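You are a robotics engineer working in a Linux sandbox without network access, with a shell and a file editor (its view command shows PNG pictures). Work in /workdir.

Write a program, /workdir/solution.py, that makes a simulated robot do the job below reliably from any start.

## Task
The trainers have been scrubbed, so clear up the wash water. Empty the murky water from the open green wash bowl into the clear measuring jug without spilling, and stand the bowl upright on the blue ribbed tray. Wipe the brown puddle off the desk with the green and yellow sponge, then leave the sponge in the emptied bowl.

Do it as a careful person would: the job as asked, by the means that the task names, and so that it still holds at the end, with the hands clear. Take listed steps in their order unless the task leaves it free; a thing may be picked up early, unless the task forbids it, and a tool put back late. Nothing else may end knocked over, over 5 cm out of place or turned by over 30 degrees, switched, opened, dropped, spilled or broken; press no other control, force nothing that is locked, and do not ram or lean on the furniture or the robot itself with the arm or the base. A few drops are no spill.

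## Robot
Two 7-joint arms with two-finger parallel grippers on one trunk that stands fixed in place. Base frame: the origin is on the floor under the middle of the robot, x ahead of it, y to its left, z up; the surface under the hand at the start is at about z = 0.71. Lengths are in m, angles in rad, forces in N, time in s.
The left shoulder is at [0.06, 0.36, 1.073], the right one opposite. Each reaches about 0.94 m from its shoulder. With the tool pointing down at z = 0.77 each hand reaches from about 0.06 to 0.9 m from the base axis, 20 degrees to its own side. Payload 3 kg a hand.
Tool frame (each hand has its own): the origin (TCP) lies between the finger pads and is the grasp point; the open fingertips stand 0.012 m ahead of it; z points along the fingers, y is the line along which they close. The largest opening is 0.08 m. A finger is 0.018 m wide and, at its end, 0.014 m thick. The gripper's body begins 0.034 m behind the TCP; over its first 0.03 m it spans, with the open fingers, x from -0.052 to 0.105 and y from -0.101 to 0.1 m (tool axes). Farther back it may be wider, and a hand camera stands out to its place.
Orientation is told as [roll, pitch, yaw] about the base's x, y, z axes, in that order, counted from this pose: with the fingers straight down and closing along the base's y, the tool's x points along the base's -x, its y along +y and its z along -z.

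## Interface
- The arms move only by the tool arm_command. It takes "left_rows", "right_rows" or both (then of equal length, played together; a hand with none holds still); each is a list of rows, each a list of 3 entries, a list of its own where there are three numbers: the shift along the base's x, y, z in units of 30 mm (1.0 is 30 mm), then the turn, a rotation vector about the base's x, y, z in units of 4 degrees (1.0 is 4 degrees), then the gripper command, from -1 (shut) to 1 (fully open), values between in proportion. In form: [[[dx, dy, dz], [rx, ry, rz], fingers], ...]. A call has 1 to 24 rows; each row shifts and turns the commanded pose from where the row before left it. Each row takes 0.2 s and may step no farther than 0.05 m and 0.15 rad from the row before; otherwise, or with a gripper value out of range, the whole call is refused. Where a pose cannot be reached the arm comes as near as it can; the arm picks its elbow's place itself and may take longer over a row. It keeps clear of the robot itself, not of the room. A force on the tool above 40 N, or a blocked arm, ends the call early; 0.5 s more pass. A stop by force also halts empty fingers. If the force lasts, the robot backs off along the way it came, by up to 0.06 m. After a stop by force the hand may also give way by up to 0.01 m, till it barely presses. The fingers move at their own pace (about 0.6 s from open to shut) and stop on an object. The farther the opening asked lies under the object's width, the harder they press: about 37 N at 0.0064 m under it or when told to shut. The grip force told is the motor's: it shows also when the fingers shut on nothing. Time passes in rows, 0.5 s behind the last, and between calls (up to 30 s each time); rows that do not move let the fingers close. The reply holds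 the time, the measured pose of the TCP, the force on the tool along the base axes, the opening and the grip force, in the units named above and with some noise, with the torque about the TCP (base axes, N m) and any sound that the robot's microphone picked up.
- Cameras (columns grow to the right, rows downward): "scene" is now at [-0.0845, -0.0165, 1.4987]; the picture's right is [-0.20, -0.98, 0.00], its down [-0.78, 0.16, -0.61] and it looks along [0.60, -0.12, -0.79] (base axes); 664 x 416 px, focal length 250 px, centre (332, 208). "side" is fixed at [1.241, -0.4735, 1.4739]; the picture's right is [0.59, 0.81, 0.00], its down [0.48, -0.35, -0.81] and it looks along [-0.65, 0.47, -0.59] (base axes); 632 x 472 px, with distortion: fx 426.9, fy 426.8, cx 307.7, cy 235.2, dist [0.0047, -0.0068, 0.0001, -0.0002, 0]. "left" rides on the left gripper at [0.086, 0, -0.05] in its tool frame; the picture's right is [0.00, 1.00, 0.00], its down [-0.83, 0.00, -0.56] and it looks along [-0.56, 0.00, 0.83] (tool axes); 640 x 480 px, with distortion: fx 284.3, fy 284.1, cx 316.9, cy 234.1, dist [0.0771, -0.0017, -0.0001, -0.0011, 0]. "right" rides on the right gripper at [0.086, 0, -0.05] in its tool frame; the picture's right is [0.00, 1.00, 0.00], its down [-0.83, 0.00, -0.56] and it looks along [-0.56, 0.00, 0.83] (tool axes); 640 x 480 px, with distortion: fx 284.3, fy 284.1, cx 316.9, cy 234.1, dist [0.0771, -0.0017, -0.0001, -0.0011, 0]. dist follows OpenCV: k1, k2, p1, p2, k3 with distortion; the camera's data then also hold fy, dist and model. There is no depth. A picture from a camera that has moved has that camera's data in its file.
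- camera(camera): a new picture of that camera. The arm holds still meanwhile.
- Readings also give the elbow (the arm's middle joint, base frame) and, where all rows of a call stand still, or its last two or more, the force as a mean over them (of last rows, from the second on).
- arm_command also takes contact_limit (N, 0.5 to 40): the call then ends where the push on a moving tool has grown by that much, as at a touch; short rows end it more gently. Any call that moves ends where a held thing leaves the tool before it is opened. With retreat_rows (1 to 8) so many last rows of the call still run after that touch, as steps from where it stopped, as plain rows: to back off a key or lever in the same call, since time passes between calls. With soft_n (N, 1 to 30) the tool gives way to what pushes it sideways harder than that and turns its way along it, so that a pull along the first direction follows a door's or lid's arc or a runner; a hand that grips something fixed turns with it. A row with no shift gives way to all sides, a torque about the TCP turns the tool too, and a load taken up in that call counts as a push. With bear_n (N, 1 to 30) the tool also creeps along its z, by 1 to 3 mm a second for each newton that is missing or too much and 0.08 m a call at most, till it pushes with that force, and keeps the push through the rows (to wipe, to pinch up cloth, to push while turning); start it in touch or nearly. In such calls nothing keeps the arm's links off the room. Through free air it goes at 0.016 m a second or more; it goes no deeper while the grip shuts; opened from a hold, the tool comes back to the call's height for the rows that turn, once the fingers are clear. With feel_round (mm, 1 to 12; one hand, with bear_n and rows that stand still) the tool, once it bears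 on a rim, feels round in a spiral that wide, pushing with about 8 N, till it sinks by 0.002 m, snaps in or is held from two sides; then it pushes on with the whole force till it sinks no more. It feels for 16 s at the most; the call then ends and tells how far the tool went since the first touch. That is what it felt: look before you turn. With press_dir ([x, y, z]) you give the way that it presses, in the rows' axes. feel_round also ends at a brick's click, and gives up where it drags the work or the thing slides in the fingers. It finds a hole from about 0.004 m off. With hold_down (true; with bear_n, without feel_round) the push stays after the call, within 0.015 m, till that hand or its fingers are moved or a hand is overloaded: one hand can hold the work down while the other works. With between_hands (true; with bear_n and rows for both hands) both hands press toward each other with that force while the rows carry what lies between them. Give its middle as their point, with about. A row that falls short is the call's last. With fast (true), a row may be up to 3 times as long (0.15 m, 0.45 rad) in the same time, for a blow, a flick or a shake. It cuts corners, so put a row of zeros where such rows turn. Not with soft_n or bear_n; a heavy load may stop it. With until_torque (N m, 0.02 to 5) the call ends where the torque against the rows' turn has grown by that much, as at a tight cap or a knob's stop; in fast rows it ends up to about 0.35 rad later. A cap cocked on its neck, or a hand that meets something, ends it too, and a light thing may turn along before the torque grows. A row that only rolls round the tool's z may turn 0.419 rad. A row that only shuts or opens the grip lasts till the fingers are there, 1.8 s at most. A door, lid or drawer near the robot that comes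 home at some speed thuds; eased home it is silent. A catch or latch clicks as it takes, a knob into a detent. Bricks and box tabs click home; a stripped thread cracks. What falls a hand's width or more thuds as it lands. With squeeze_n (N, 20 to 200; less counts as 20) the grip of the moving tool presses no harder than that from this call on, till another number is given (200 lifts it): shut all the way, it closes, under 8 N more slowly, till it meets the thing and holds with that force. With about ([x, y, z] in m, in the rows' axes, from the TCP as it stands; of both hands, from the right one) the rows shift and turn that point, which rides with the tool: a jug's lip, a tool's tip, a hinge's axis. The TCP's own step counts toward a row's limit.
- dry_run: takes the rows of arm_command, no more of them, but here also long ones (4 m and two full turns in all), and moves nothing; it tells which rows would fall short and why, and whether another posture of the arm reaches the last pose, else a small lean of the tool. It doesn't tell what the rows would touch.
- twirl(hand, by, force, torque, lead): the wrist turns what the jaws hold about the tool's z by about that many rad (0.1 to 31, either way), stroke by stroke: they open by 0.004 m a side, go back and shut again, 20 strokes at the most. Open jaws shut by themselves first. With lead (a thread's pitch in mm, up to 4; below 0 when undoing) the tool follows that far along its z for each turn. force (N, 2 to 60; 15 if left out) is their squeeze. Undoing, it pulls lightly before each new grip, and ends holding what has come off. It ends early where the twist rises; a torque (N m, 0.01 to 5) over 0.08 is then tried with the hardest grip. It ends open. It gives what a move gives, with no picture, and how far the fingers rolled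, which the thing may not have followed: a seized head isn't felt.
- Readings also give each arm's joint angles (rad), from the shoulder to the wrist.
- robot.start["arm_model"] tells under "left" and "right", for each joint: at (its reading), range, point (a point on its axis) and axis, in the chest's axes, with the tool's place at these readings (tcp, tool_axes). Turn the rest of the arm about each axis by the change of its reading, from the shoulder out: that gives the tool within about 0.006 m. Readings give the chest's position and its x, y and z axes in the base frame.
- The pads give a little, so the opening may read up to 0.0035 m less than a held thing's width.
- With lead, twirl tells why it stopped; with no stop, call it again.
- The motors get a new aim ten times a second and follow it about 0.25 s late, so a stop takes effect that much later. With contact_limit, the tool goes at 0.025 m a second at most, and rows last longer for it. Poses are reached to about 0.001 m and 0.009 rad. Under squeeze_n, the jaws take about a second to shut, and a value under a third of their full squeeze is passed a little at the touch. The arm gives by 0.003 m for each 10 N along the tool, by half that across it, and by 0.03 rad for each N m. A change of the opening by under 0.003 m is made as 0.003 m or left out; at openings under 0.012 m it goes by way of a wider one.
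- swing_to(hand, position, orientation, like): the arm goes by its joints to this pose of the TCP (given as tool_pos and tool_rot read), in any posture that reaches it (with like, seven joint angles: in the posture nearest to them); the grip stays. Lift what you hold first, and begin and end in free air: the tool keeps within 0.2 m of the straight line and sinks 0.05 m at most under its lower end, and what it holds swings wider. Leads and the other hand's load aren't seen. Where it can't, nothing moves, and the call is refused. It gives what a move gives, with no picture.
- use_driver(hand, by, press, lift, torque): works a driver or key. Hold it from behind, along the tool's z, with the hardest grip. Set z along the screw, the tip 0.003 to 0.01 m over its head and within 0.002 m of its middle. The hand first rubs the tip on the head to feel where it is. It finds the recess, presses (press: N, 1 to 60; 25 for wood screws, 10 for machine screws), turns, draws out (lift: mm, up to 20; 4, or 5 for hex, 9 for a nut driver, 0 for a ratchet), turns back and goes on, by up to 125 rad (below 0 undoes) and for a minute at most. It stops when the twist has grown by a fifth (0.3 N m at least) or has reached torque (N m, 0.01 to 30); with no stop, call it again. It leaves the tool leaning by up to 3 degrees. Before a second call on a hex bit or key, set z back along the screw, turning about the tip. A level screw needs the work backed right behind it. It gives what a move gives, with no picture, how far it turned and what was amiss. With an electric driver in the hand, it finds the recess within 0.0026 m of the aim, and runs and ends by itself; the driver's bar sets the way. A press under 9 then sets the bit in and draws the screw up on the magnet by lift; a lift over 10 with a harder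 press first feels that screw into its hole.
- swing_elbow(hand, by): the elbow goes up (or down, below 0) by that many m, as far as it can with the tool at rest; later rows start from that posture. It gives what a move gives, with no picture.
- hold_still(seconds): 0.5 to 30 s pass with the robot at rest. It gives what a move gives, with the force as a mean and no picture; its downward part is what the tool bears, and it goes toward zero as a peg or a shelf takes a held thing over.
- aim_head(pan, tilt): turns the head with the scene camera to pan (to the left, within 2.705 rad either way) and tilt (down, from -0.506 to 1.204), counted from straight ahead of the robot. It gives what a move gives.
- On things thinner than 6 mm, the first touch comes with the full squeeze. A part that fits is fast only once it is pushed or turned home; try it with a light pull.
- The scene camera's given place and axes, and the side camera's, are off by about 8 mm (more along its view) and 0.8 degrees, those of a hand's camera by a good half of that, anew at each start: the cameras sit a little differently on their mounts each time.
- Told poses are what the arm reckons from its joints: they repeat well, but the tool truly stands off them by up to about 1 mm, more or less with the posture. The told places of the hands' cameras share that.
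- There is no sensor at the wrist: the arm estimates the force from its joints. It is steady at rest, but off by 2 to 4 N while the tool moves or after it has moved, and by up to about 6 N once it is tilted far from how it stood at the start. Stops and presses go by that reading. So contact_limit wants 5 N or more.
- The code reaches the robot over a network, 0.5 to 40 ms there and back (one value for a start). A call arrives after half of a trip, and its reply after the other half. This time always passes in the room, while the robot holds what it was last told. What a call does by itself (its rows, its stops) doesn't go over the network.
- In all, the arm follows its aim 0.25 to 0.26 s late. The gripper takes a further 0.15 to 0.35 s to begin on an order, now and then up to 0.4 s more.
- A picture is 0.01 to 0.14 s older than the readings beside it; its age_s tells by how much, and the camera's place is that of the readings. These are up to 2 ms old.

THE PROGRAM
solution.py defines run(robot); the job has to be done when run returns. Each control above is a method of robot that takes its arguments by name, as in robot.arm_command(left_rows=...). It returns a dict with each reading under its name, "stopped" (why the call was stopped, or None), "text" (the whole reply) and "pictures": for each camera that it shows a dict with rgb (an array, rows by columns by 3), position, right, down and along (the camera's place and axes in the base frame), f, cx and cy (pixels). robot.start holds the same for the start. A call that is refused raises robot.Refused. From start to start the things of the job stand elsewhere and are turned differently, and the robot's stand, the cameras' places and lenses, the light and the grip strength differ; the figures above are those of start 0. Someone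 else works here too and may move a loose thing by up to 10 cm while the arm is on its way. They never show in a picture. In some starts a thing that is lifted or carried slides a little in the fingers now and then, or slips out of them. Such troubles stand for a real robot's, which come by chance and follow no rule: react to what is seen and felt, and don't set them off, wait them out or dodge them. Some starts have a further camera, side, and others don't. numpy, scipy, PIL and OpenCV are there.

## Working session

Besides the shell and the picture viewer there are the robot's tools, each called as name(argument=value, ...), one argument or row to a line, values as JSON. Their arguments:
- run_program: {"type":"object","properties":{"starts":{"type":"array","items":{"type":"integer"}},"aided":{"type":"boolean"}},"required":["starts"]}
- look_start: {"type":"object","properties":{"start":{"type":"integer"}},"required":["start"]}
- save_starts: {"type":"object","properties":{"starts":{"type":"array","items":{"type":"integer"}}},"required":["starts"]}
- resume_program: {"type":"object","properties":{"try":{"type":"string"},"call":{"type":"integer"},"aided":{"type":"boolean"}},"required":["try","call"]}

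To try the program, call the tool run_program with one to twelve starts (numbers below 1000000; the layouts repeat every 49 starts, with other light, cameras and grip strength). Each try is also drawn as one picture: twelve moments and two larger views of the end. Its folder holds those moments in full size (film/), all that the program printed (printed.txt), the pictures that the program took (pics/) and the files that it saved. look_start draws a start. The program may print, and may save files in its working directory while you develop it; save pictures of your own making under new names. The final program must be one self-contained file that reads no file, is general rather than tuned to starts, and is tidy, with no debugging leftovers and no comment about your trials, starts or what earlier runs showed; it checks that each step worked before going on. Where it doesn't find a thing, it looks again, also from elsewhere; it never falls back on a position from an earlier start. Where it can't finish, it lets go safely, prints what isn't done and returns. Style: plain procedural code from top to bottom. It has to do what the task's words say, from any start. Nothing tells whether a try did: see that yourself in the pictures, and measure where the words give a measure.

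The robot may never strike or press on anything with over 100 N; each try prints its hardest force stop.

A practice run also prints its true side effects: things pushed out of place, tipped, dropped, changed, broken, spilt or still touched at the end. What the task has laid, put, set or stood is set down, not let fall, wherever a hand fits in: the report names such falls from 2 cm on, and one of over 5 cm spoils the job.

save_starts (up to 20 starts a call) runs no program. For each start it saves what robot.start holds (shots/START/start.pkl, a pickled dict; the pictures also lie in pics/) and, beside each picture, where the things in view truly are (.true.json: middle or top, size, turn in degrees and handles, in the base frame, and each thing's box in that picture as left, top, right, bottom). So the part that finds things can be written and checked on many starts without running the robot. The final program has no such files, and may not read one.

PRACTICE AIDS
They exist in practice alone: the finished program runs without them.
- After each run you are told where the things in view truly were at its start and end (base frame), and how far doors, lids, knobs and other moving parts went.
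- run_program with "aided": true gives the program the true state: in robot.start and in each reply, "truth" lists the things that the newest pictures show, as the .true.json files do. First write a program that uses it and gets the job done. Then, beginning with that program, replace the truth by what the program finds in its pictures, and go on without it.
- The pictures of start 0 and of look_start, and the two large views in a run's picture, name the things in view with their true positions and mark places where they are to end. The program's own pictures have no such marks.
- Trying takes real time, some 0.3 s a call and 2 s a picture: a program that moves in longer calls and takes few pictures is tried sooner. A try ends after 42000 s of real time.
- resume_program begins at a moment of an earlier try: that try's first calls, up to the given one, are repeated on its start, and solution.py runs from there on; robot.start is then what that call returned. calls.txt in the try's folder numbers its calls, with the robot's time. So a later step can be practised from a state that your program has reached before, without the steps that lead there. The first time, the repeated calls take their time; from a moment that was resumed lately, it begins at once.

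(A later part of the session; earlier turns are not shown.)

```bash
cd /workdir && cat src/60_bowl.py src/90_run.py
```

```text
# ---------------------------------------------------------------- the bowl
# The bowl's frame lies in the middle of its rim; its x points to the pouring lip, opposite the fingers.

GRIP_DEPTH, RIM_OPENING = 0.024, 0.048
POUR_TILTS = np.linspace(22, 96, 25)[1:]


def rim_grip(side):
    """The tool's pose in the bowl's frame: fingers along the wall, the camera to one side or the other."""
    rotation = turn("y", -BOWL_FLARE) @ turn("z", 90 * side) @ FINGERS_DOWN
    return pose([0.002 - BOWL_RADIUS, 0, 0] + GRIP_DEPTH * rotation[:, 2], rotation)


def bowl_in_hand(grip):
    return placed(np.linalg.inv(grip), BOWL_POINTS)


def pouring_pose(job, aim, tilt):
    """The bowl with its lip just past the jug's middle and all of it a little above the jug's rim.

    aim holds the direction of the pour and how far round the rim the lip lies from the bowl's x."""
    rotation, angle = turn("z", aim[0]) @ turn("y", tilt), np.radians(tilt)
    under_lip = np.max(BOWL_WALL[:, 1] * np.cos(angle) - (BOWL_RADIUS - BOWL_WALL[:, 0]) * np.sin(angle))
    lip = at_height(job["jug"]["at"], DESK + JUG_HEIGHT + 0.012 + under_lip)
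    lip += np.interp(tilt, [45, 75], [0.016, 0.0]) * heading(aim[0])
    return pose(lip - BOWL_RADIUS * rotation[:, 0], rotation @ turn("z", -aim[1]))


def ways_to_pour(job, field, ways, grip):
    """Adds a pose beside the jug that leaves it in the head's sight, and the pour from there."""
    sight = np.degrees(np.arctan2(job["jug"]["at"][1], job["jug"]["at"][0] + 0.08))
    aims, besides, tips = [], [], []
    for off in range(-160, 181, 20):
        for lip in (0, -30, 30, -60, 60):
            aims.append((sight + off, lip))
            beside = pose(0.02 * UP - 0.05 * heading(sight + off)) @ pouring_pose(job, aims[-1], 0) @ grip
            besides.append((3 * ramp(abs(off), 80, 40) + 3 * ramp(abs(off), 60, 40) + (lip / 20) ** 2, [beside]))
            tips.append([(0, [pouring_pose(job, aims[-1], tilt) @ grip for tilt in (0, 50, 102)])])
    ways = extend(job, "left", field, ways, lambda _: besides, bowl_in_hand(grip), keep=600)
    ways = [dict(way, aim=aims[way["choice"]]) for way in ways]
    return extend(job, "left", field, ways, lambda way: tips[way["choice"]])


def ways_to_lift(job, field, ways, grip):
    """Adds the lift to the height of the pour: straight up, unless something hangs over the bowl."""
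    steps = [(0, np.zeros(3), 0.11)] + [(cost, size * heading(angle), low) for angle in (110, 180, 250)
                                        for size in (0.06, 0.12) for cost, low in ((1, 0.11), (4, 0.03))]

    def lifts(way):
        hold = way["poses"][-1]
        return [(cost, [raised(hold, 0.03), raised(hold, low), pose(aside + (low + 0.03) * UP) @ hold,
                        pose(aside + (JUG_HEIGHT + 0.032) * UP) @ hold]) for cost, aside, low in steps]

    return extend(job, "left", field, ways, lifts, bowl_in_hand(grip), keep=30)


def plan_grip(job, spacing):
    """The best grip on the rim from which the bowl can also be lifted and, if it is full, poured out."""
    field, best = obstacles(job, "left"), []
    rim = at_height(job["bowl"]["at"], floor_under(job, job["bowl"]["at"]) + BOWL_HEIGHT)
    for grip in (rim_grip(1), rim_grip(-1)):
        holds = [pose(rim, turn("z", direction)) @ grip for direction in range(-156, 157, spacing)]
        ways = extend(job, "left", field, way_from_here(job, "left"),
                      lambda _: [(0, [hold @ pose(-0.17 * UP), hold @ pose(-0.08 * UP), hold]) for hold in holds])
        ways = ways_to_lift(job, field, ways, grip)
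        if not job["poured"]:
            ways = ways_to_pour(job, field, ways, grip)
        best += [dict(way, grip=grip) for way in ways[:1]]
    return min(best, key=lambda way: way["cost"], default=None)


def rim_and_outline(job, view):
    """Points of the held bowl, in the tool's frame: those of its rim and those of its outline in the hand's camera."""
    rings = [(np.interp(depth, BOWL_WALL[:, 1], BOWL_WALL[:, 0]), -depth) for depth in np.linspace(0, BOWL_HEIGHT, 30)]
    wall = placed(np.linalg.inv(job["meant grip"]), round_points(rings, 180))
    pixels = project(view, placed(tool_pose(job, "left"), wall))
    ahead = np.flatnonzero(pixels[:, 0] > -5000)
    corners = wall[ahead[cv2.convexHull(pixels[ahead].astype(np.float32), returnPoints=False)[:, 0]]]
    return wall[:180], np.concatenate(np.linspace(corners, np.roll(corners, 1, 0), 8))


def slide_in_fingers(job, view):
    """How the bowl has moved since the fingers shut, by where its edges went: a pose in the tool's frame."""
    before, now = (edge_map(each["rgb"], each["clear"], 1.5, 0.015) for each in (job["view of grip"], view))
    on_bowl = shrink(bowl_colour(*tints(blur(view["rgb"], 1.5))) > 0.5, 7)
    marks, tool = np.argwhere(np.abs(before) > 0.5)[::5], tool_pose(job, "left")
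    slides, rolls = np.mgrid[-0.003:0.0361:0.001, -8:9].reshape(2, -1)
    shifts, scores = pose(slides[:, None] * UP, turn("y", rolls[:, None])), np.exp(-np.abs(slides) / 0.05)
    for line, edges in zip(rim_and_outline(job, view), (now * on_bowl, now)):
        pixels = project(view, placed(tool, line))[:, ::-1]
        gaps, nearest = KDTree(pixels).query(marks)
        near = marks[gaps < 25]
        moved = near + (project(view, placed(tool @ shifts, line))[..., ::-1] - pixels)[:, nearest[gaps < 25]]
        found = ndimage.map_coordinates(ndimage.gaussian_filter(edges, 2), moved.T, order=1)
        scores *= np.maximum((np.conj(before[tuple(near.T)]) @ found).real, 1e-3)
    return shifts[scores.argmax()]


def note_grip(job, view):
    """Allows for the bowl having slid in the fingers since they shut; tells whether that changes the grip."""
    grip = job["meant grip"] @ np.linalg.inv(slide_in_fingers(job, view))
    shift, twist = step_between(job["grip"], grip)
    changed = np.linalg.norm(shift) > 0.0035 or np.linalg.norm(twist) > 0.06
    if changed:
        job["grip"] = grip
    return changed


def slid_by(job):
    shift, twist = step_between(job["meant grip"], job["grip"])
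    return np.linalg.norm(shift) + 0.07 * np.linalg.norm(twist)


def set_bowl_down(job, stand):
    """Lowers the hand to about this pose, till the bowl stands; lets go and draws the hand out."""
    if tool_pose(job, "left")[2, 3] > stand[2, 3] + 0.02:
        go(job, "left", [raised(stand, 0.02)], STEADY)
    creep(job, "left", raised(stand, -0.012 - slid_by(job)))
    job["bowl"] = {"at": (tool_pose(job, "left") @ np.linalg.inv(job["grip"]))[:2, 3]}
    release(job, "left", RIM_OPENING)
    go(job, "left", [tool_pose(job, "left") @ pose(-0.08 * UP)], CAREFUL)


def pinch_rim(job, hold):
    """Slips the fingers over the bowl's wall and shuts them; tells whether they hold it."""
    go(job, "left", [hold @ pose(-0.045 * UP)], CAREFUL)
    if creep(job, "left", hold):
        return False
    set_fingers(job, "left", SHUT)
    if grips_something(job, "left") and job["now"]["left_grip_width"] < 0.012:
        return True
    set_fingers(job, "left", RIM_OPENING)
    return False


def lift_bowl(job, grip, hold, lift, slide_allowed):
    """Lifts the pinched bowl, watching it; sets it down again if it slides far. Tells whether it is held."""
    job["meant grip"] = job["grip"] = grip
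    job["view of grip"] = look(job, "left")
    job["way back"]["left"] = [hold, *lift]
    steps = [between(lift[0], lift[1], share) for share in (0, 1 / 3, 2 / 3)] + lift[1:]
    for done, step in enumerate(steps):
        go(job, "left", [step], STEADY)
        note_grip(job, look(job, "left"))
        if slid_by(job) > slide_allowed:
            print("The bowl slid in the fingers" + ("" if job["poured"] else "; water may have been spilt"))
            go(job, "left", steps[3:done][::-1], STEADY)
            set_bowl_down(job, raised(hold, slid_by(job)))
            return False
    return True


def take_bowl(job):
    for attempt in range(5):
        way = plan_grip(job, 12) or plan_grip(job, 4)
        if way:
            high, above = way["poses"][1:3]
            job["opening"]["left"] = RIM_OPENING
            go(job, "left", [high, above])
            seen, jug = find_again(job, "bowl", [look(job, "left")]), seen_by_head(job, "jug")
            jug_moved = jug and apart(jug["at"], job["jug"]["at"]) > 0.015
            if seen and apart(seen["at"], job["bowl"]["at"]) < 0.012 and not jug_moved:
                hold, *lift = pose(at_height(seen["at"] - job["bowl"]["at"], 0)) @ np.array(way["poses"][3:8])
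                job["bowl"] = seen
                if pinch_rim(job, hold) and lift_bowl(job, way["grip"], hold, lift, 0.012 + 0.002 * attempt):
                    return
            go(job, "left", [above, high], CAREFUL)
        look_again(job, "left", ("bowl", "jug"))
    raise GiveUp("the bowl could not be taken")


def water_share(job, view):
    """How much of the held bowl's lower wall shows the water's colour in the hand's camera."""
    wall = round_points([(0.068, -0.052), (0.066, -0.058)], 60)
    u, v = project(view, placed(tool_pose(job, "left") @ np.linalg.inv(job["grip"]), wall)).T
    redness, blueness = tints(blur(view["rgb"], 2))
    return ndimage.map_coordinates(1.0 * ((redness > -0.02) & (blueness < -0.35)), [v, u], order=0).mean()


def tilt_bowl(job, aim, tilts):
    poses = [pouring_pose(job, aim, tilt) @ job["grip"] for tilt in tilts]
    stopped = play(job, "left", poses)
    if stopped or np.linalg.norm(step_between(tool_pose(job, "left"), poses[-1])[1]) > 0.15:
        raise GiveUp(f"the bowl could not be tilted ({stopped or 'out of reach'})")


def line_up_with_jug(job):
    """Brings the lip over the jug, tilted short of pouring; gives the aim and the pose beside the jug."""
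    hidden = False
    for _ in range(6):
        start = tool_pose(job, "left")
        for way in ways_to_pour(job, obstacles(job, "left"), way_from_here(job, "left"), job["grip"]):
            rows = rows_through(job, "left", way["poses"][1:])
            if "left hand would fall short" not in job["robot"].dry_run(left_rows=rows):
                break
        else:
            raise GiveUp("the jug is out of reach")
        beside, aim = way["poses"][1], way["aim"]
        go(job, "left", [beside], STEADY)
        seen = seen_by_head(job, "jug")
        if not seen and not hidden:
            go(job, "left", [start], STEADY)
            hidden = not note_place(job, "jug", seen_by_head(job, "jug") or search(job, "jug", "right"), 0.008)
            continue
        if seen and note_place(job, "jug", seen, 0.006):
            continue
        note_grip(job, look(job, "left"))
        go(job, "left", [pouring_pose(job, aim, 0) @ job["grip"]], STEADY)
        tilt_bowl(job, aim, np.linspace(0, 22, 11)[1:])
        seen = seen_by_head(job, "jug")
        if not seen or apart(seen["at"], job["jug"]["at"]) < 0.015:
            if note_grip(job, look(job, "left")):
                go(job, "left", [pouring_pose(job, aim, 22) @ job["grip"]], STEADY)
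            return aim, beside
        tilt_bowl(job, aim, np.linspace(22, 0, 11)[1:])
        go(job, "left", [beside], STEADY)
    raise GiveUp("the jug doesn't stay in its place")


def pour(job):
    """Pours in one brisk sweep, since a slow stream runs down the bowl's wall."""
    for _ in range(2):
        aim, beside = line_up_with_jug(job)
        tilt_bowl(job, aim, POUR_TILTS)
        tilt_bowl(job, aim, np.linspace(96, 102, 4)[1:])
        job["now"] = job["robot"].hold_still(seconds=2.0)
        tilt_bowl(job, aim, np.linspace(102, 0, 25)[1:])
        go(job, "left", [beside], CAREFUL)
        view = look(job, "left")
        note_grip(job, view)
        job["poured"] = water_share(job, view) < 0.1
        if job["poured"]:
            return
    raise GiveUp("water stays in the bowl")


def ways_to_tray(job):
    rim = at_height(job["tray"]["at"], DESK + TRAY_FLOOR + BOWL_HEIGHT)
    places = [rim] + [rim + 0.035 * heading(angle) for angle in range(0, 360, 60)]
    stands = [(40 * apart(place, rim) + 80 * max(0.25 - apart(place, job["puddle"].mean(0)), 0),
               pose(place, turn("z", direction)) @ job["grip"]) for place in places for direction in range(0, 360, 20)]
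    level = tool_pose(job, "left")[2, 3]
    spots = [(cost, [raised(stand, level - stand[2, 3]), raised(stand, 0.04), stand]) for cost, stand in stands]
    return extend(job, "left", obstacles(job, "left"), way_from_here(job, "left"), lambda _: spots,
                  bowl_in_hand(job["grip"]))


def stand_bowl(job):
    for _ in range(4):
        ways = ways_to_tray(job)
        if not ways:
            raise GiveUp("the tray is out of reach")
        above, low, stand = ways[0]["poses"][1:]
        go(job, "left", [above], CAREFUL)
        if not note_place(job, "tray", seen_by_head(job, "tray") or search(job, "tray", "right"), 0.025):
            break
    go(job, "left", [low], CAREFUL)
    bowl = stand @ np.linalg.inv(job["grip"])
    note_grip(job, look(job, "left"))
    set_bowl_down(job, bowl @ job["grip"])
    job["head offset"]["bowl"] = job["head offset"]["tray"]
    seen = find_again(job, "bowl", [look(job, "left")])
    go(job, "left", [raised(tool_pose(job, "left"), 0.15)])
    job["opening"]["left"] = OPEN
    park(job, "left")
    job["bowl"] = seen or search(job, "bowl", "left")
    if not on_tray(job, job["bowl"]["at"], 0.06):
        raise GiveUp("the bowl doesn't stand on the tray")


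# ---------------------------------------------------------------- the job

def recover(job, hand):
    """After a slip: draws the hand up and out, and notes where to look for the thing."""
    tool = tool_pose(job, hand)
    release(job, hand, RIM_OPENING if hand == "left" else OPEN)
    go(job, hand, [raised(tool, max(DESK + 0.25 - tool[2, 3], 0.05))], CAREFUL)
    if hand == "left":
        print("The bowl slipped out of the fingers" + ("" if job["poured"] else "; water may have been spilt"))
        job["bowl"] = {"at": (tool @ np.linalg.inv(job["grip"]))[:2, 3]}
        look_again(job, hand, ("bowl", "jug"))
    else:
        job["sponge"], job["sponge fell"] = dict(job["sponge"], at=tool[:2, 3]), True
        park(job, hand)


def put_back(job):
    """Sets what a hand still holds down where it came from, or right below if that fails, and lets go."""
    for hand, (stand, *way) in list(job["way back"].items()):
        try:
            try:
                level = pose(tool_pose(job, hand)[:3, 3], way[-1][:3, :3])
                go(job, hand, [raised(tool_pose(job, hand), 0.08), raised(level, 0.08), *way[::-1], raised(stand, 0.02)], STEADY)
            except GiveUp:
                pass
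            here = tool_pose(job, hand)
            creep(job, hand, raised(here, stand[2, 3] - here[2, 3] - 0.003))
        except (Slipped, job["robot"].Refused):
            pass
        release(job, hand, RIM_OPENING if hand == "left" else 0.072)
        glide(job, hand, tool_pose(job, hand) @ pose(-0.12 * UP), CAREFUL)


def run(robot):
    job = {"robot": robot, "now": robot.start, "opening": {"left": OPEN, "right": OPEN}, "way back": {},
           "mount": dict.fromkeys(CAMERAS, np.zeros(6)), "gains": dict.fromkeys(CAMERAS, np.ones(3)),
           "clutter": {}, "poured": False, "sponge fell": False}
    steps = [("emptying the bowl into the jug", "left", take_bowl, pour),
             ("standing the bowl on the tray", "left", take_bowl, stand_bowl),
             ("wiping up the puddle", "right", take_sponge, wipe),
             ("leaving the sponge in the bowl", "right", take_sponge, leave_sponge)]
    try:
        survey(job)
        for _ in range(len(steps) + 6):
            _, hand, take, use = steps[0]
            try:
                if hand not in job["way back"]:
                    take(job)
                use(job)
                steps.pop(0)
            except Slipped:
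                recover(job, hand)
                if use is leave_sponge and sponge_is_in_bowl(job, views_from(job, hand, LOOKOUTS[2:3])):
                    steps.pop(0)
            if not steps:
                return
        raise GiveUp("things keep slipping out of the fingers")
    except (GiveUp, robot.Refused) as trouble:
        put_back(job)
        print(f"Not done: {', '.join(step[0] for step in steps)}; {trouble}")
```

```bash
cd /workdir && cat src/20_find.py src/50_survey.py
```

```text
# ---------------------------------------------------------------- finding things

def ramp(value, zero, one):
    return np.clip((value - zero) / (one - zero), 0, 1)


def bowl_colour(redness, blueness):
    return ramp(blueness, -0.12, -0.26) * ramp(redness - 0.5 * blueness, 0.75, 0.6)


def jug_colour(redness, blueness):
    return ramp(np.abs(redness + 0.03), 0.17, 0.09) * ramp(np.abs(blueness + 0.05), 0.2, 0.11)


def tray_colour(redness, blueness):
    return ramp(blueness - redness, 0.04, 0.14) * ramp(redness, 0.0, -0.07)


def sponge_green(redness, blueness):
    return ramp(redness, -0.1, -0.25) * ramp(blueness, -0.08, -0.2) * ramp(redness - blueness, 0.3, 0.15)


def sponge_yellow(redness, blueness):
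    return ramp(blueness, -0.3, -0.45) * ramp(np.abs(redness - 0.12), 0.22, 0.14)


def spread_over(image, kernel):
    return cv2.filter2D(np.asarray(image, np.float32), -1, np.asarray(kernel, np.float32),
                        borderType=cv2.BORDER_CONSTANT)


def summit(score, cells, area):
    """The place of a map's highest score within the area, and that score."""
    within = ((cells >= area[::2]) & (cells <= area[1::2])).all(2)
    i, j = np.unravel_index(np.where(within, score, -np.inf).argmax(), score.shape)
    shift = np.clip([peak_offset(*score[i - 1:i + 2, j]), peak_offset(*score[i, j - 1:j + 2])], -1, 1)
    return cells[i, j] + shift * (cells[1, 1] - cells[0, 0]), float(score[i, j])


def ring_scores(views, cells, z, radius, colour):
    """For each cell, how well a level ring about it follows edges and encloses the colour."""
    step = cells[1, 0, 0] - cells[0, 0, 0]
    reach = int(radius / step) + 4
    offsets = (np.mgrid[-reach:reach + 1, -reach:reach + 1] * step).T @ [1j, 1]
    ring = np.exp(-0.5 * ((np.abs(offsets) - radius) / step) ** 2)
    ring, inside = ring / ring.sum(), (np.abs(offsets) < radius) / (np.abs(offsets) < radius).sum()
    across = ring * np.exp(2j * np.angle(offsets))
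    total, weight = 0.0, 0.0
    for view in views:
        rgb, shown = overhead(view, cells, z)
        edges = edge_map(rgb, shown, 0.8, 0.04)
        fit = spread_over(edges.real, across.real) + spread_over(edges.imag, across.imag)
        if colour:
            fit *= spread_over(colour(*tints(blur(rgb, 1))) * shown, inside) / (spread_over(shown, inside) + 1e-3)
        total, weight = total + fit, weight + spread_over(shown, ring)
    return total / np.maximum(weight, 0.6 * np.sqrt(len(views)))


def find_rim(views, area, z, radius, colour):
    """The middle of a round vessel's rim, and how sure that is."""
    cells = grid(widened(area, radius), 0.003)
    place, score = summit(ring_scores(views, cells, z, radius, colour), cells, area)
    cells = grid(around(place, radius + 0.012), 0.0015)
    return summit(ring_scores(views, cells, z, radius, None), cells, around(place, 0.008))[0], score


def best_oblong(views, area, step, z, size, colour, angles):
    cells = grid(widened(area, 0.9 * max(size)), step)
    total, weight = 0.0, 0.0
    for view in views:
        rgb, shown = overhead(view, cells, z)
        total, weight = total + (2 * colour(*tints(blur(rgb, 1))) - 1) * shown, weight + shown
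    evidence = total / np.maximum(weight, 1)
    border = 0.2 * min(size)
    reach = int((np.hypot(*size) / 2 + 1.5 * border) / step)
    offsets = (np.mgrid[-reach:reach + 1, -reach:reach + 1] * step).T @ [1j, 1]
    found = []
    for angle in angles:
        turned = offsets * np.exp(-1j * np.radians(angle))
        beyond = np.maximum(np.abs(turned.real) - size[0] / 2, np.abs(turned.imag) - size[1] / 2)
        inside = ramp(beyond, step / 2, -step / 2)
        outside = ramp(beyond, border + step / 2, border - step / 2) - inside
        score = spread_over(evidence, inside / inside.sum() - outside / outside.sum()) / 2
        found.append((*summit(score, cells, area), angle))
    return max(found, key=lambda entry: entry[1])


def find_oblong(views, area, z, size, colour):
    """The middle of an oblong of this colour, how sure that is, and the heading of its first side."""
    step = np.sqrt(min(size)) / 60
    place, _, angle = best_oblong(views, area, step, z, size, colour, np.arange(-90, 90, 10))
    return best_oblong(views, around(place, 3 * step), step / 3, z, size, colour, angle + np.arange(-8, 9, 2))


def find(name, views, area, floor=DESK):
    """A thing's place, and its heading if it is oblong; None where the views don't show it."""
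    if name == "bowl":
        place, score = find_rim(views, area, floor + BOWL_HEIGHT, BOWL_RADIUS - 0.001, bowl_colour)
        return {"at": place} if score > 0.38 else None
    if name == "jug":
        place, score = find_rim(views, area, floor + JUG_HEIGHT, JUG_RADIUS, jug_colour)
        return {"at": place} if score > 0.25 else None
    height, size, colour = {"tray": (TRAY_EDGE, TRAY_SIZE, tray_colour),
                            "sponge": (SPONGE_SIZE[2], SPONGE_SIZE[:2], sponge_green),
                            "upturned sponge": (SPONGE_SIZE[2], SPONGE_SIZE[:2], sponge_yellow)}[name]
    place, score, angle = find_oblong(views, area, floor + height, size, colour)
    return {"at": place, "heading": float(angle)} if score > 0.45 else None


def brown_patches(views, area):
    """Where most views show brown liquid, darker than the desk round it: an array of places for each patch."""
    cells, brown, dark, seen = grid(area, 0.0015), 0, 0, 0
    for view in views:
        rgb, shown = overhead(view, cells, DESK)
        redness, blueness = tints(blur(rgb, 1.0))
        brown = brown + (shown & (redness > 0.3) & (blueness < -0.4))
        dark = dark + (shown & (rgb.mean(2) < cv2.blur(rgb.mean(2), (101, 101))))
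        seen = seen + shown
    labels, count = ndimage.label(grow(shrink(brown > 0.5 * seen, 1), 1))
    patches = [labels == label for label in range(1, count + 1)]
    return sorted((cells[patch] for patch in patches if dark[patch].sum() > 0.5 * seen[patch].sum()),
                  key=len, reverse=True)


# ---------------------------------------------------------------- getting to know the desk

SIDE = {"left": 1, "right": -1}
CAMERAS = ("scene", "left", "right")
THINGS = ("bowl", "jug", "tray", "sponge")
# x, y, z, yaw and pitch of the left hand, all well above what stands on the desk
STEREO_VIEWPOINTS = [(0.54, 0.32, 1.16, 0, -15), (0.56, 0.267, 1.18, 0, -15),
                     (0.49, 0.267, 1.14, 0, 14), (0.465, 0.32, 1.13, 0, 14)]
TURNED_VIEWPOINTS = [(0.55, 0.18, 1.0, 0, 0), (0.6, 0.22, 1.0, -90, 0), (0.65, 0.18, 1.04, -170, 0)]
LOOKOUTS = [(0.55, 0.3, 1.18, -90, 0), (0.62, 0.36, 1.1, -30, 0), (0.42, 0.3, 1.2, -20, 5), (0.62, 0.25, 1.15, 60, 0)]


def viewpoint(hand, x, y, z, yaw=0, pitch=0):
    """A pose of the left hand, or its mirror image for the right."""
    return hand_at([x, SIDE[hand] * y, z], SIDE[hand] * yaw, pitch)


def park(job, hand):
    travel(job, hand, viewpoint(hand, 0.42, 0.42, 1.15, -45))


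def views_from(job, hand, viewpoints):
    views = []
    for place in viewpoints:
        travel(job, hand, viewpoint(hand, *place))
        views.append(look(job, hand))
    return views


def stereo_views(job, hand):
    return views_from(job, hand, STEREO_VIEWPOINTS)


def note_clutter(job, hand, views):
    """Keeps what stands about as points, without the bowl and the sponge, and the heading of the jug's handle."""
    points = np.concatenate([stereo_points(*views[:2]), stereo_points(*views[2:4])])
    for name, radius, height in (("bowl", BOWL_RADIUS + 0.015, BOWL_HEIGHT + 0.03), ("sponge", 0.06, 0.05)):
        own = (np.linalg.norm(points[:, :2] - job[name]["at"], axis=1) < radius) & (points[:, 2] < DESK + height)
        points = points[~own]
    points = job["clutter"][hand] = solid_points(points)
    offsets = (points[np.abs(points[:, 2] - DESK - 0.125) < 0.03, :2] - job["jug"]["at"]) @ [1, 1j]
    angles = np.arange(0, 360, 5)
    turned = offsets[:, None] * np.exp(-1j * np.radians(angles))
    counts = ((np.abs(turned.real - 0.095) < 0.018) & (np.abs(turned.imag) < 0.014)).sum(0)
    rival = np.roll(counts, -counts.argmax())[9:-8].max()
    if counts.max() >= max(6, 2 * rival):
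        job["jug"].setdefault("heading", angles[counts.argmax()])


def obstacles(job, hand, more=NO_POINTS, sunk=0.0):
    """How far each place is from the clutter (taken as lower by sunk than it looked), the jug and the other hand."""
    levels = np.arange(0.02, JUG_HEIGHT + 0.006, 0.01)
    jug = round_points([(radius, z) for radius in np.arange(0.009, JUG_HANDLE + 0.003, 0.01) for z in levels], 72)
    if "heading" in job["jug"]:
        along, aside, _ = (jug @ turn("z", job["jug"]["heading"])).T
        jug = jug[(np.hypot(along, aside) < JUG_RADIUS + 0.003) | ((along > 0) & (np.abs(aside) < 0.015))]
    other = placed(tool_pose(job, "left" if hand == "right" else "right"), HAND_POINTS)
    jug += at_height(job["jug"]["at"], DESK)
    return distance_field(np.concatenate([job["clutter"][hand] - sunk * UP, jug, other, more]))


def on_tray(job, place, margin):
    return np.all(np.abs((place - job["tray"]["at"]) @ turn("z", job["tray"]["heading"])[:2, :2])
                  < np.array(TRAY_SIZE) / 2 - margin)


def floor_under(job, place):
    return DESK + TRAY_FLOOR * ("tray" in job and on_tray(job, place, 0.02))


def find_again(job, name, views):
    """Looks for a thing round its last place."""
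    last = job[name]["at"]
    floor = DESK if name == "tray" else floor_under(job, last)
    found = find(name, views, around(last, 0.14), floor)
    if name == "sponge" and not found and job["sponge fell"]:
        return find("upturned sponge", views, around(last, 0.14), floor)
    return found


def search(job, name, hand, views=()):
    """Finds a thing in the views, round its last place or anywhere; failing that, from other places."""
    for places in ([], LOOKOUTS[:2], LOOKOUTS[2:]):
        if places:
            views = views_from(job, hand, places)
            park(job, hand)
        found = views and (name in job and find_again(job, name, views) or find(name, views, DESK_AREA))
        if found:
            return found
    raise GiveUp(f"the {name} is not to be seen")


def seen_by_head(job, name):
    found = find_again(job, name, [look(job, "scene")])
    return found and dict(found, at=found["at"] + job["head offset"][name])


def note_place(job, name, found, tolerance):
    """Takes over a thing's new place if it differs from the last one; tells whether it does."""
    moved = apart(found["at"], job[name]["at"]) > tolerance
    if moved:
        job[name] = found
    return moved


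def note_head_offsets(job):
    """Notes the colour cast of the head's camera and by how much, sitting a little off, it misplaces each thing."""
    view, offsets = look(job, "scene"), {}
    job["gains"]["scene"] = colour_gains([view])
    view = balanced(view, job["gains"]["scene"])
    for name in THINGS:
        found = find(name, [view], around(job[name]["at"], 0.05))
        if found:
            offsets[name] = job[name]["at"] - found["at"]
    usual = np.median(list(offsets.values()), 0) if offsets else np.zeros(2)
    job["head offset"] = {name: offsets[name] if name in offsets and apart(offsets[name], usual) < 0.018 else usual
                          for name in THINGS}


def search_puddle(job, views):
    for places in ([], LOOKOUTS[:2], LOOKOUTS[2:]):
        if places:
            views = views_from(job, "right", places)
            park(job, "right")
        patches = brown_patches(views, WIPING_AREA)
        if patches and len(patches[0]) > 200:
            return patches[0]
    raise GiveUp("the puddle is not to be seen")


def survey(job):
    """Lets each hand look the desk over, which also shows how its camera sits, and notes what is where."""
    job["now"] = job["robot"].aim_head(pan=0.0, tilt=0.88)
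    park(job, "right")
    views = {}
    for hand in SIDE:
        views[hand] = stereo_views(job, hand) + views_from(job, hand, TURNED_VIEWPOINTS)
        park(job, hand)
        job["mount"][hand] = mount_error(views[hand][1:2] + views[hand][4:], (0.3, 0.95, -0.5, 0.4))
        job["gains"][hand] = colour_gains(views[hand])
        views[hand] = [balanced(corrected(view, job["mount"][hand]), job["gains"][hand]) for view in views[hand]]
    both = views["left"][1:] + views["right"][1:]
    for name in THINGS:
        job[name] = search(job, name, "right" if name == "sponge" else "left", both)
    job["puddle"] = search_puddle(job, both)
    for hand in SIDE:
        note_clutter(job, hand, views[hand])
    note_head_offsets(job)


def look_again(job, hand, names):
    """Renews the places of these things and the clutter, with an empty hand that ends parked."""
    job["opening"][hand] = OPEN
    views = stereo_views(job, hand)
    park(job, hand)
    for name in names:
        note_place(job, name, search(job, name, hand, views), 0.008 if name == "jug" else 0.0)
    note_clutter(job, hand, views)
```

```bash
cd /workdir && cat src/70_sponge.py dev.py devlib.py mkresume.py build.sh; ls runs | tail -12; ls runs/029*
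```

```text
# ---------------------------------------------------------------- the sponge

SPONGE_GRIP, SPONGE_SQUEEZED = 0.028, 0.04                 # the TCP's height over the sponge's foot; the opening
SPONGE_POINTS = box_points((-0.045, -0.03, -0.004), (0.045, 0.03, SPONGE_GRIP))
SPONGE_OUTLINE = box_points((-0.06, -0.042, -0.015), (0.062, 0.042, 0.042), 0.2)


def standing_bowl(job):
    return round_points([(radius, TRAY_FLOOR + BOWL_HEIGHT - depth) for radius, depth in BOWL_WALL], 50) \
        + at_height(job["bowl"]["at"], DESK)


def ways_among_clutter(job, options, load=NO_POINTS):
    """Ways for the right hand; the heights of low things are rough, so they are eased if they leave none."""
    for sunk in (0.0, 0.01, 0.025, 0.05):
        ways = extend(job, "right", obstacles(job, "right", standing_bowl(job), sunk), way_from_here(job, "right"),
                      lambda _: options, load)
        if ways:
            break
    return ways


def ways_to_sponge(job):
    """Grips across the sponge's width; those off its middle, askew or leaning are for tight places."""
    at = job["sponge"]["at"]
    sponge = pose(at_height(at, floor_under(job, at) + SPONGE_GRIP), turn("z", job["sponge"]["heading"]))
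    holds = [(150 * abs(along) + abs(askew) / 6 + abs(lean) / 3,
              sponge @ pose([along, 0, 0], turn("z", flip + askew) @ turn("x", lean) @ FINGERS_DOWN))
             for flip in (0, 180) for along in (0, -0.01, 0.01, -0.02, 0.02)
             for askew in (0, -12, 12) for lean in (0, -8, 8, -15, 15)]
    return ways_among_clutter(job, [(cost, [raised(hold, 0.2), raised(hold, 0.09), hold]) for cost, hold in holds])


def take_sponge(job):
    for _ in range(5):
        look_again(job, "right", ("sponge",))
        ways = ways_to_sponge(job)
        if not ways:
            continue
        high, above, hold = ways[0]["poses"][1:]
        go(job, "right", [high, above])
        seen = find_again(job, "sponge", [look(job, "right")])
        if seen and apart(seen["at"], job["sponge"]["at"]) < 0.012:
            hold, job["sponge"] = pose(at_height(seen["at"] - job["sponge"]["at"], 0)) @ hold, seen
            go(job, "right", [raised(hold, 0.045)], CAREFUL)
            if not creep(job, "right", hold):
                set_fingers(job, "right", SPONGE_SQUEEZED)
                if grips_something(job, "right"):
                    job["way back"]["right"] = [hold, raised(hold, 0.2)]
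                    go(job, "right", [raised(hold, 0.04)], CAREFUL)
                    return
                set_fingers(job, "right", OPEN)
        go(job, "right", [high], CAREFUL)
    raise GiveUp("the sponge could not be taken")


def strokes(job, patch, yaw, gap):
    """Places that take the sponge to and fro over a patch, a gap short of the tray; the share that they miss."""
    half, axes = np.array(SPONGE_SIZE[:2]) / 2, turn("z", yaw)[:2, :2]
    low, high = (patch @ axes).min(0), (patch @ axes).max(0)
    corners = np.array([(0, 0), (0, 1), (0, -1), (1, -1), (1, 1), (0, 1), (0, -1), (-1, -1), (-1, 1), (0, 1), (0, 0)])
    corners = ((low + high) / 2 + corners * np.maximum((high - low) / 2 + 0.016 - half, [0.008, 0.028])) @ axes.T
    track = np.concatenate([corners[:1]] + [np.linspace(a, b, int(apart(a, b) / 0.01) + 2)[1:]
                                            for a, b in zip(corners, corners[1:])])
    tray_axes = turn("z", job["tray"]["heading"])[:2, :2]
    offsets = (track - job["tray"]["at"]) @ tray_axes
    overlap = np.array(TRAY_SIZE) / 2 + np.abs(tray_axes.T @ axes) @ half + gap - np.abs(offsets)
    least = overlap.min(1, keepdims=True)
    track += (np.sign(offsets) * (overlap == least) * np.maximum(least, 0)) @ tray_axes.T
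    covered = (np.abs((patch[::3, None] - track) @ axes) < half - 0.007).all(2).any(1)
    return track, 1 - covered.mean()


def plan_wipe(job, patch, gap):
    """The way to the patch, no higher than need be, and the heading and track for wiping it."""
    tool, plans, options = tool_pose(job, "right"), [], []
    for yaw in job["tray"]["heading"] + np.arange(0, 360, 15):
        track, missed = strokes(job, patch, yaw, gap)
        outermost = track[(track @ heading(yaw + np.arange(45, 360, 90))[:, :2].T).argmax(0)]
        lows = [hand_at(at_height(place, DESK + SPONGE_GRIP - 0.004), yaw) for place in (track[0], *outermost)]
        for height in (0.06, 0.13, 0.2):
            above = raised(lows[0], height)
            plans.append((yaw, track))
            options.append((150 * missed, [raised(tool, max(above[2, 3] - tool[2, 3], 0)), above, *lows]))
    ways = ways_among_clutter(job, options, SPONGE_POINTS)
    if not ways:
        raise GiveUp("there is no room to wipe")
    return ways[0]["poses"][1:4], *plans[ways[0]["choice"]]


def brown_remains(job, yaw):
    """What is left of the puddle, seen from above it, past the held sponge."""
    middle = job["puddle"].mean(0)
    go(job, "right", [raised(tool_pose(job, "right"), 0.1),
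                      hand_at(at_height(middle, DESK + 0.24), yaw) @ pose([-0.035, 0, 0])], CAREFUL)
    reach = np.abs(job["puddle"] - middle).max() + 0.05
    return brown_patches([look(job, "right", SPONGE_OUTLINE)], around(middle, reach))


def wipe(job):
    patch = job["puddle"]
    for attempt in range(4):
        for name in ("jug", "tray"):
            note_place(job, name, seen_by_head(job, name) or job[name], 0.02)
        (*carry, low), yaw, track = plan_wipe(job, patch, 0.004 - 0.006 * attempt)
        go(job, "right", [*carry, raised(low, 0.01)], CAREFUL)
        play(job, "right", [tool_pose(job, "right")] * 6, bear_n=6)
        for first in range(0, len(track), 24):
            level = tool_pose(job, "right")[2, 3]
            if play(job, "right", [hand_at(at_height(place, level), yaw) for place in track[first:first + 24]], bear_n=6):
                break
        remains = brown_remains(job, yaw)
        if not remains:
            return
        patch = np.concatenate(remains)
    print("Not done: some of the puddle may be left")


def sponge_is_in_bowl(job, views):
    area, floor = around(job["bowl"]["at"], 0.04), floor_under(job, job["bowl"]["at"]) + 0.008
    return any(find(name, views, area, floor) for name in ("sponge", "upturned sponge"))


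def leave_sponge(job):
    """Lowers the sponge into the bowl till the hand's body is just above the rim, and lets go."""
    note_place(job, "bowl", seen_by_head(job, "bowl") or search(job, "bowl", "left"), 0.012)
    for _ in range(4):
        rim = at_height(job["bowl"]["at"], floor_under(job, job["bowl"]["at"]) + BOWL_HEIGHT)
        tool, lowest = tool_pose(job, "right"), [hand_at(rim - 0.03 * UP, yaw) for yaw in range(-90, 181, 15)]
        rise = raised(tool, max(rim[2] + 0.08 - tool[2, 3], 0))
        ways = extend(job, "right", obstacles(job, "right"), way_from_here(job, "right"),
                      lambda _: [(0, [rise, raised(low, 0.11), low]) for low in lowest])
        if not ways:
            raise GiveUp("the bowl is out of the right hand's reach")
        _, _, above, low = ways[0]["poses"]
        go(job, "right", [rise, above], CAREFUL)
        if not note_place(job, "bowl", seen_by_head(job, "bowl") or job["bowl"], 0.012):
            break
    go(job, "right", [raised(low, 0.03)], CAREFUL)
    creep(job, "right", low)
    release(job, "right", 0.072)
    go(job, "right", [raised(low, 0.17)], CAREFUL)
    views = [look(job, "right")]
    park(job, "right")
    if not sponge_is_in_bowl(job, views) and not sponge_is_in_bowl(job, views_from(job, "right", LOOKOUTS[2:3])):
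        raise GiveUp("the sponge is not to be seen in the bowl")



# ======== development hooks
import pickle as _pk, time as _tm
_LOG=[]; _VIEWS=[]; _JOB={}
def _log(*a): _LOG.append(' '.join(str(x) for x in a))
def _wrap(name,after):
    f=globals()[name]
    def g(*a,**k):
        t=_tm.time(); r=f(*a,**k); after(r,_tm.time()-t,*a,**k); return r
    globals()[name]=g
np.set_printoptions(suppress=True,precision=4,linewidth=200)
def _look(job,camera,held=None):
    rep=job['robot'].camera(camera=camera); p=rep['pictures'][camera]
    v=make_view(p,job['mount'][camera],([] if camera=='scene' else finger_corners(job['now'][camera+'_grip_width']))+([] if held is None else [held]))
    import sys; who=sys._getframe(1).f_code.co_name
    _VIEWS.append({'cam':camera,'who':who,'pic':{k:x for k,x in p.items() if k!='rgb'},'mount':job['mount'][camera].copy(),'truth':rep.get('truth'),'now':{k:x for k,x in job['now'].items() if k not in('pictures','truth','text','arm_model')},'grip':job.get('meant grip'),'used':job.get('grip')})
    T={t['name']:t for t in rep.get('truth') or []}
    _log('LOOK',len(_VIEWS)-1,camera,who,job['now']['time'],*[f"| {n[-4:]} {T[n].get('centre',T[n].get('top'))} {T[n].get('tilt','')} {T[n].get('yaw','')}" for n in('wash bowl','measuring jug','drying tray','sponge') if n in T])
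    return balanced(v,job['gains'][camera])
look=_look
def _p(r,t,job,hand,poses,**o):
    n=job['now']; _log('  play',hand,len(poses),o or '','t',n['time'],n[hand+'_tool_pos'],np.round(np.degrees(n[hand+'_tool_rot'])).tolist(),'F',n[hand+'_wrist_force'],'T',n[hand+'_torque'],'w',n[hand+'_grip_width'],n[hand+'_grasp_force'],'q',np.round(n[hand+'_joint angles'],2).tolist(),(r or '')[:70],n.get('sound') or '')
_wrap('play',_p)
_wrap('find',lambda r,t,name,views,*a:_log(' find',name,len(views),r and {k:np.round(x,4).tolist() for k,x in r.items()}))
_wrap('extend',lambda r,t,job,hand,*a,**k:_log(' extend',len(r),'%.1fs'%t,*([round(r[0]['cost'],2),np.round(r[0]['joints'],2)] if r else [])))
_wrap('find_rim',lambda r,t,*a:_log('   rim score %.2f'%r[1]))
_wrap('find_oblong',lambda r,t,*a:_log('   oblong score %.2f'%r[1]))
_wrap('slide_in_fingers',lambda r,t,*a:_log(' slide_in_fingers slide %.0f roll %.1f'%(r[2,3]*1000,np.degrees(np.arcsin(r[0,2])))))
_wrap('water_share',lambda r,t,*a:_log(' water %.2f'%r))
_wrap('brown_patches',lambda r,t,*a:_log(' brown',[(len(p),p.mean(0).round(3).tolist()) for p in r[:4]]))
for _n in('survey','take_bowl','pour','stand_bowl','take_sponge','wipe','leave_sponge','recover','put_back','look_again'):
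    def _mk(n):
        f=globals()[n]
        def g(job,*a,**k):
            _JOB['job']=job; _log('==',n,job['now']['time']); return f(job,*a,**k)
        globals()[n]=g
    _mk(_n)
_run=run
def run(robot):
    try: _run(robot)
    finally:
        open('log.txt','w').write('\n'.join(_LOG)+'\n')
        j=_JOB['job']
        _pk.dump({'views':_VIEWS,'job':{k:v for k,v in j.items() if k not in('robot','now','view of grip')},'arm_model':robot.start.get('arm_model')},open('dev.pkl','wb'))
import pickle,glob,types,time,os
exec(''.join(open(f).read() for f in sorted(glob.glob('src/*.py'))))
from mont import mont
np.set_printoptions(suppress=True,precision=4,linewidth=180)
def load(run):
    run=glob.glob(f'runs/{run}*')[0]
    D=pickle.load(open(f'{run}/dev.pkl','rb'))
    F=[f for f in sorted(glob.glob(f'{run}/pics/*.png')) if '/000_' not in f]
    for v,f in zip(D['views'],F):
        assert v['cam'] in f; v['file']=f
    return D
def view(D,k,cal=True):
    v=D['views'][k]; p=dict(v['pic'],rgb=cv2.imread(v['file'])[:,:,::-1])
    return make_view(p,D['job']['mount'][v['cam']] if cal else np.zeros(6),[] if v['cam']=='scene' else finger_corners(v['now'][v['cam']+'_grip_width']))
def tru(D,k,name):
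    for t in D['views'][k]['truth'] or []:
        if t['name']==name: return t
def job_at(D,k):
    return dict(D['job'],robot=types.SimpleNamespace(start={'arm_model':D['arm_model']}),now=dict(D['views'][k]['now']))
def cloud_image(P,marks=(),s=0.003):
    P=P[np.argsort(P[:,2])]; im=np.zeros((int(1.05/s),int(1.5/s),3),np.uint8)
    for p,c in zip(P,cv2.applyColorMap(np.clip((P[:,2]-0.71)/0.3*255,0,255).astype(np.uint8)[:,None],cv2.COLORMAP_JET)[:,0]):
        cv2.circle(im,(int((0.7-p[1])/s),int((1.2-p[0])/s)),1,[int(x) for x in c],-1)
    for c,r in marks: cv2.circle(im,(int((0.7-c[1])/s),int((1.2-c[0])/s)),int(r/s),(255,255,255),1)
    return im
def explain(job,hand,field,poses,load=NO_POINTS):
    joints=np.array([job['now'][hand+'_joint angles']]); last=tool_pose(job,hand)
    limits=np.array(job["robot"].start["arm_model"][hand]["range"]); limits[3,0]=.55
    body=np.concatenate([HAND_POINTS,load])
    for p in poses:
        for sh in np.linspace(0,1,7)[1:]:
            g=between(last,p,sh)[None]; joints,ok,fa=reach(job,hand,joints,g); P=placed(g,body)[0]; d=distances(field,P)
            if sh in(.5,1): print('   ',g[0,:3,3].round(3),'ok' if ok[0] else 'MISS','room %.0f at %s %s'%(d.min()*1e3,P[d.argmin()].round(3),'load' if d.argmin()>=len(HAND_POINTS) else 'hand'),'arm %.0f'%((distances(field,fa).min()-LINK_RADIUS)*1e3),'x %.2f'%P[:,0].min(),'play %.2f'%np.minimum(joints-limits[:,0],limits[:,1]-joints).min(),joints[0].round(2))
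        last=p
import sys,pickle,base64,re,glob,os,numpy as np
run=glob.glob(f'runs/{sys.argv[1]}*')[0]
J=pickle.load(open(run+'/dev.pkl','rb'))['job']; L=open(run+'/log.txt').read()
keep={k:J[k] for k in('mount','gains','clutter','puddle','head offset','jug','tray')}
for n in('bowl','sponge'):
    d=eval(re.search(rf" find {n} 12 (\{{.*\}})",L).group(1)); d['at']=np.array(d['at']); keep[n]=d
os.system('./build.sh dev')
open('solution.py','a').write(f"\nimport base64\ndef survey(job):\n    _JOB['job']=job; job.update(_pk.loads(base64.b64decode({base64.b64encode(pickle.dumps(keep))!r})))\n")
#!/bin/bash
cd /workdir; cat src/*.py > solution.py; [ "$1" = dev ] && cat dev.py >> solution.py; python3 -c "import solution" && wc -l solution.py
024_start62
025_start147
025_start148
025_start150
025_start152
026_start120
027_start120
027_start124
027_start150
027_start152
028_start120
029_start124
calls.txt
dev.pkl
film
film.png
log.txt
pics
printed.txt
solution.py
```

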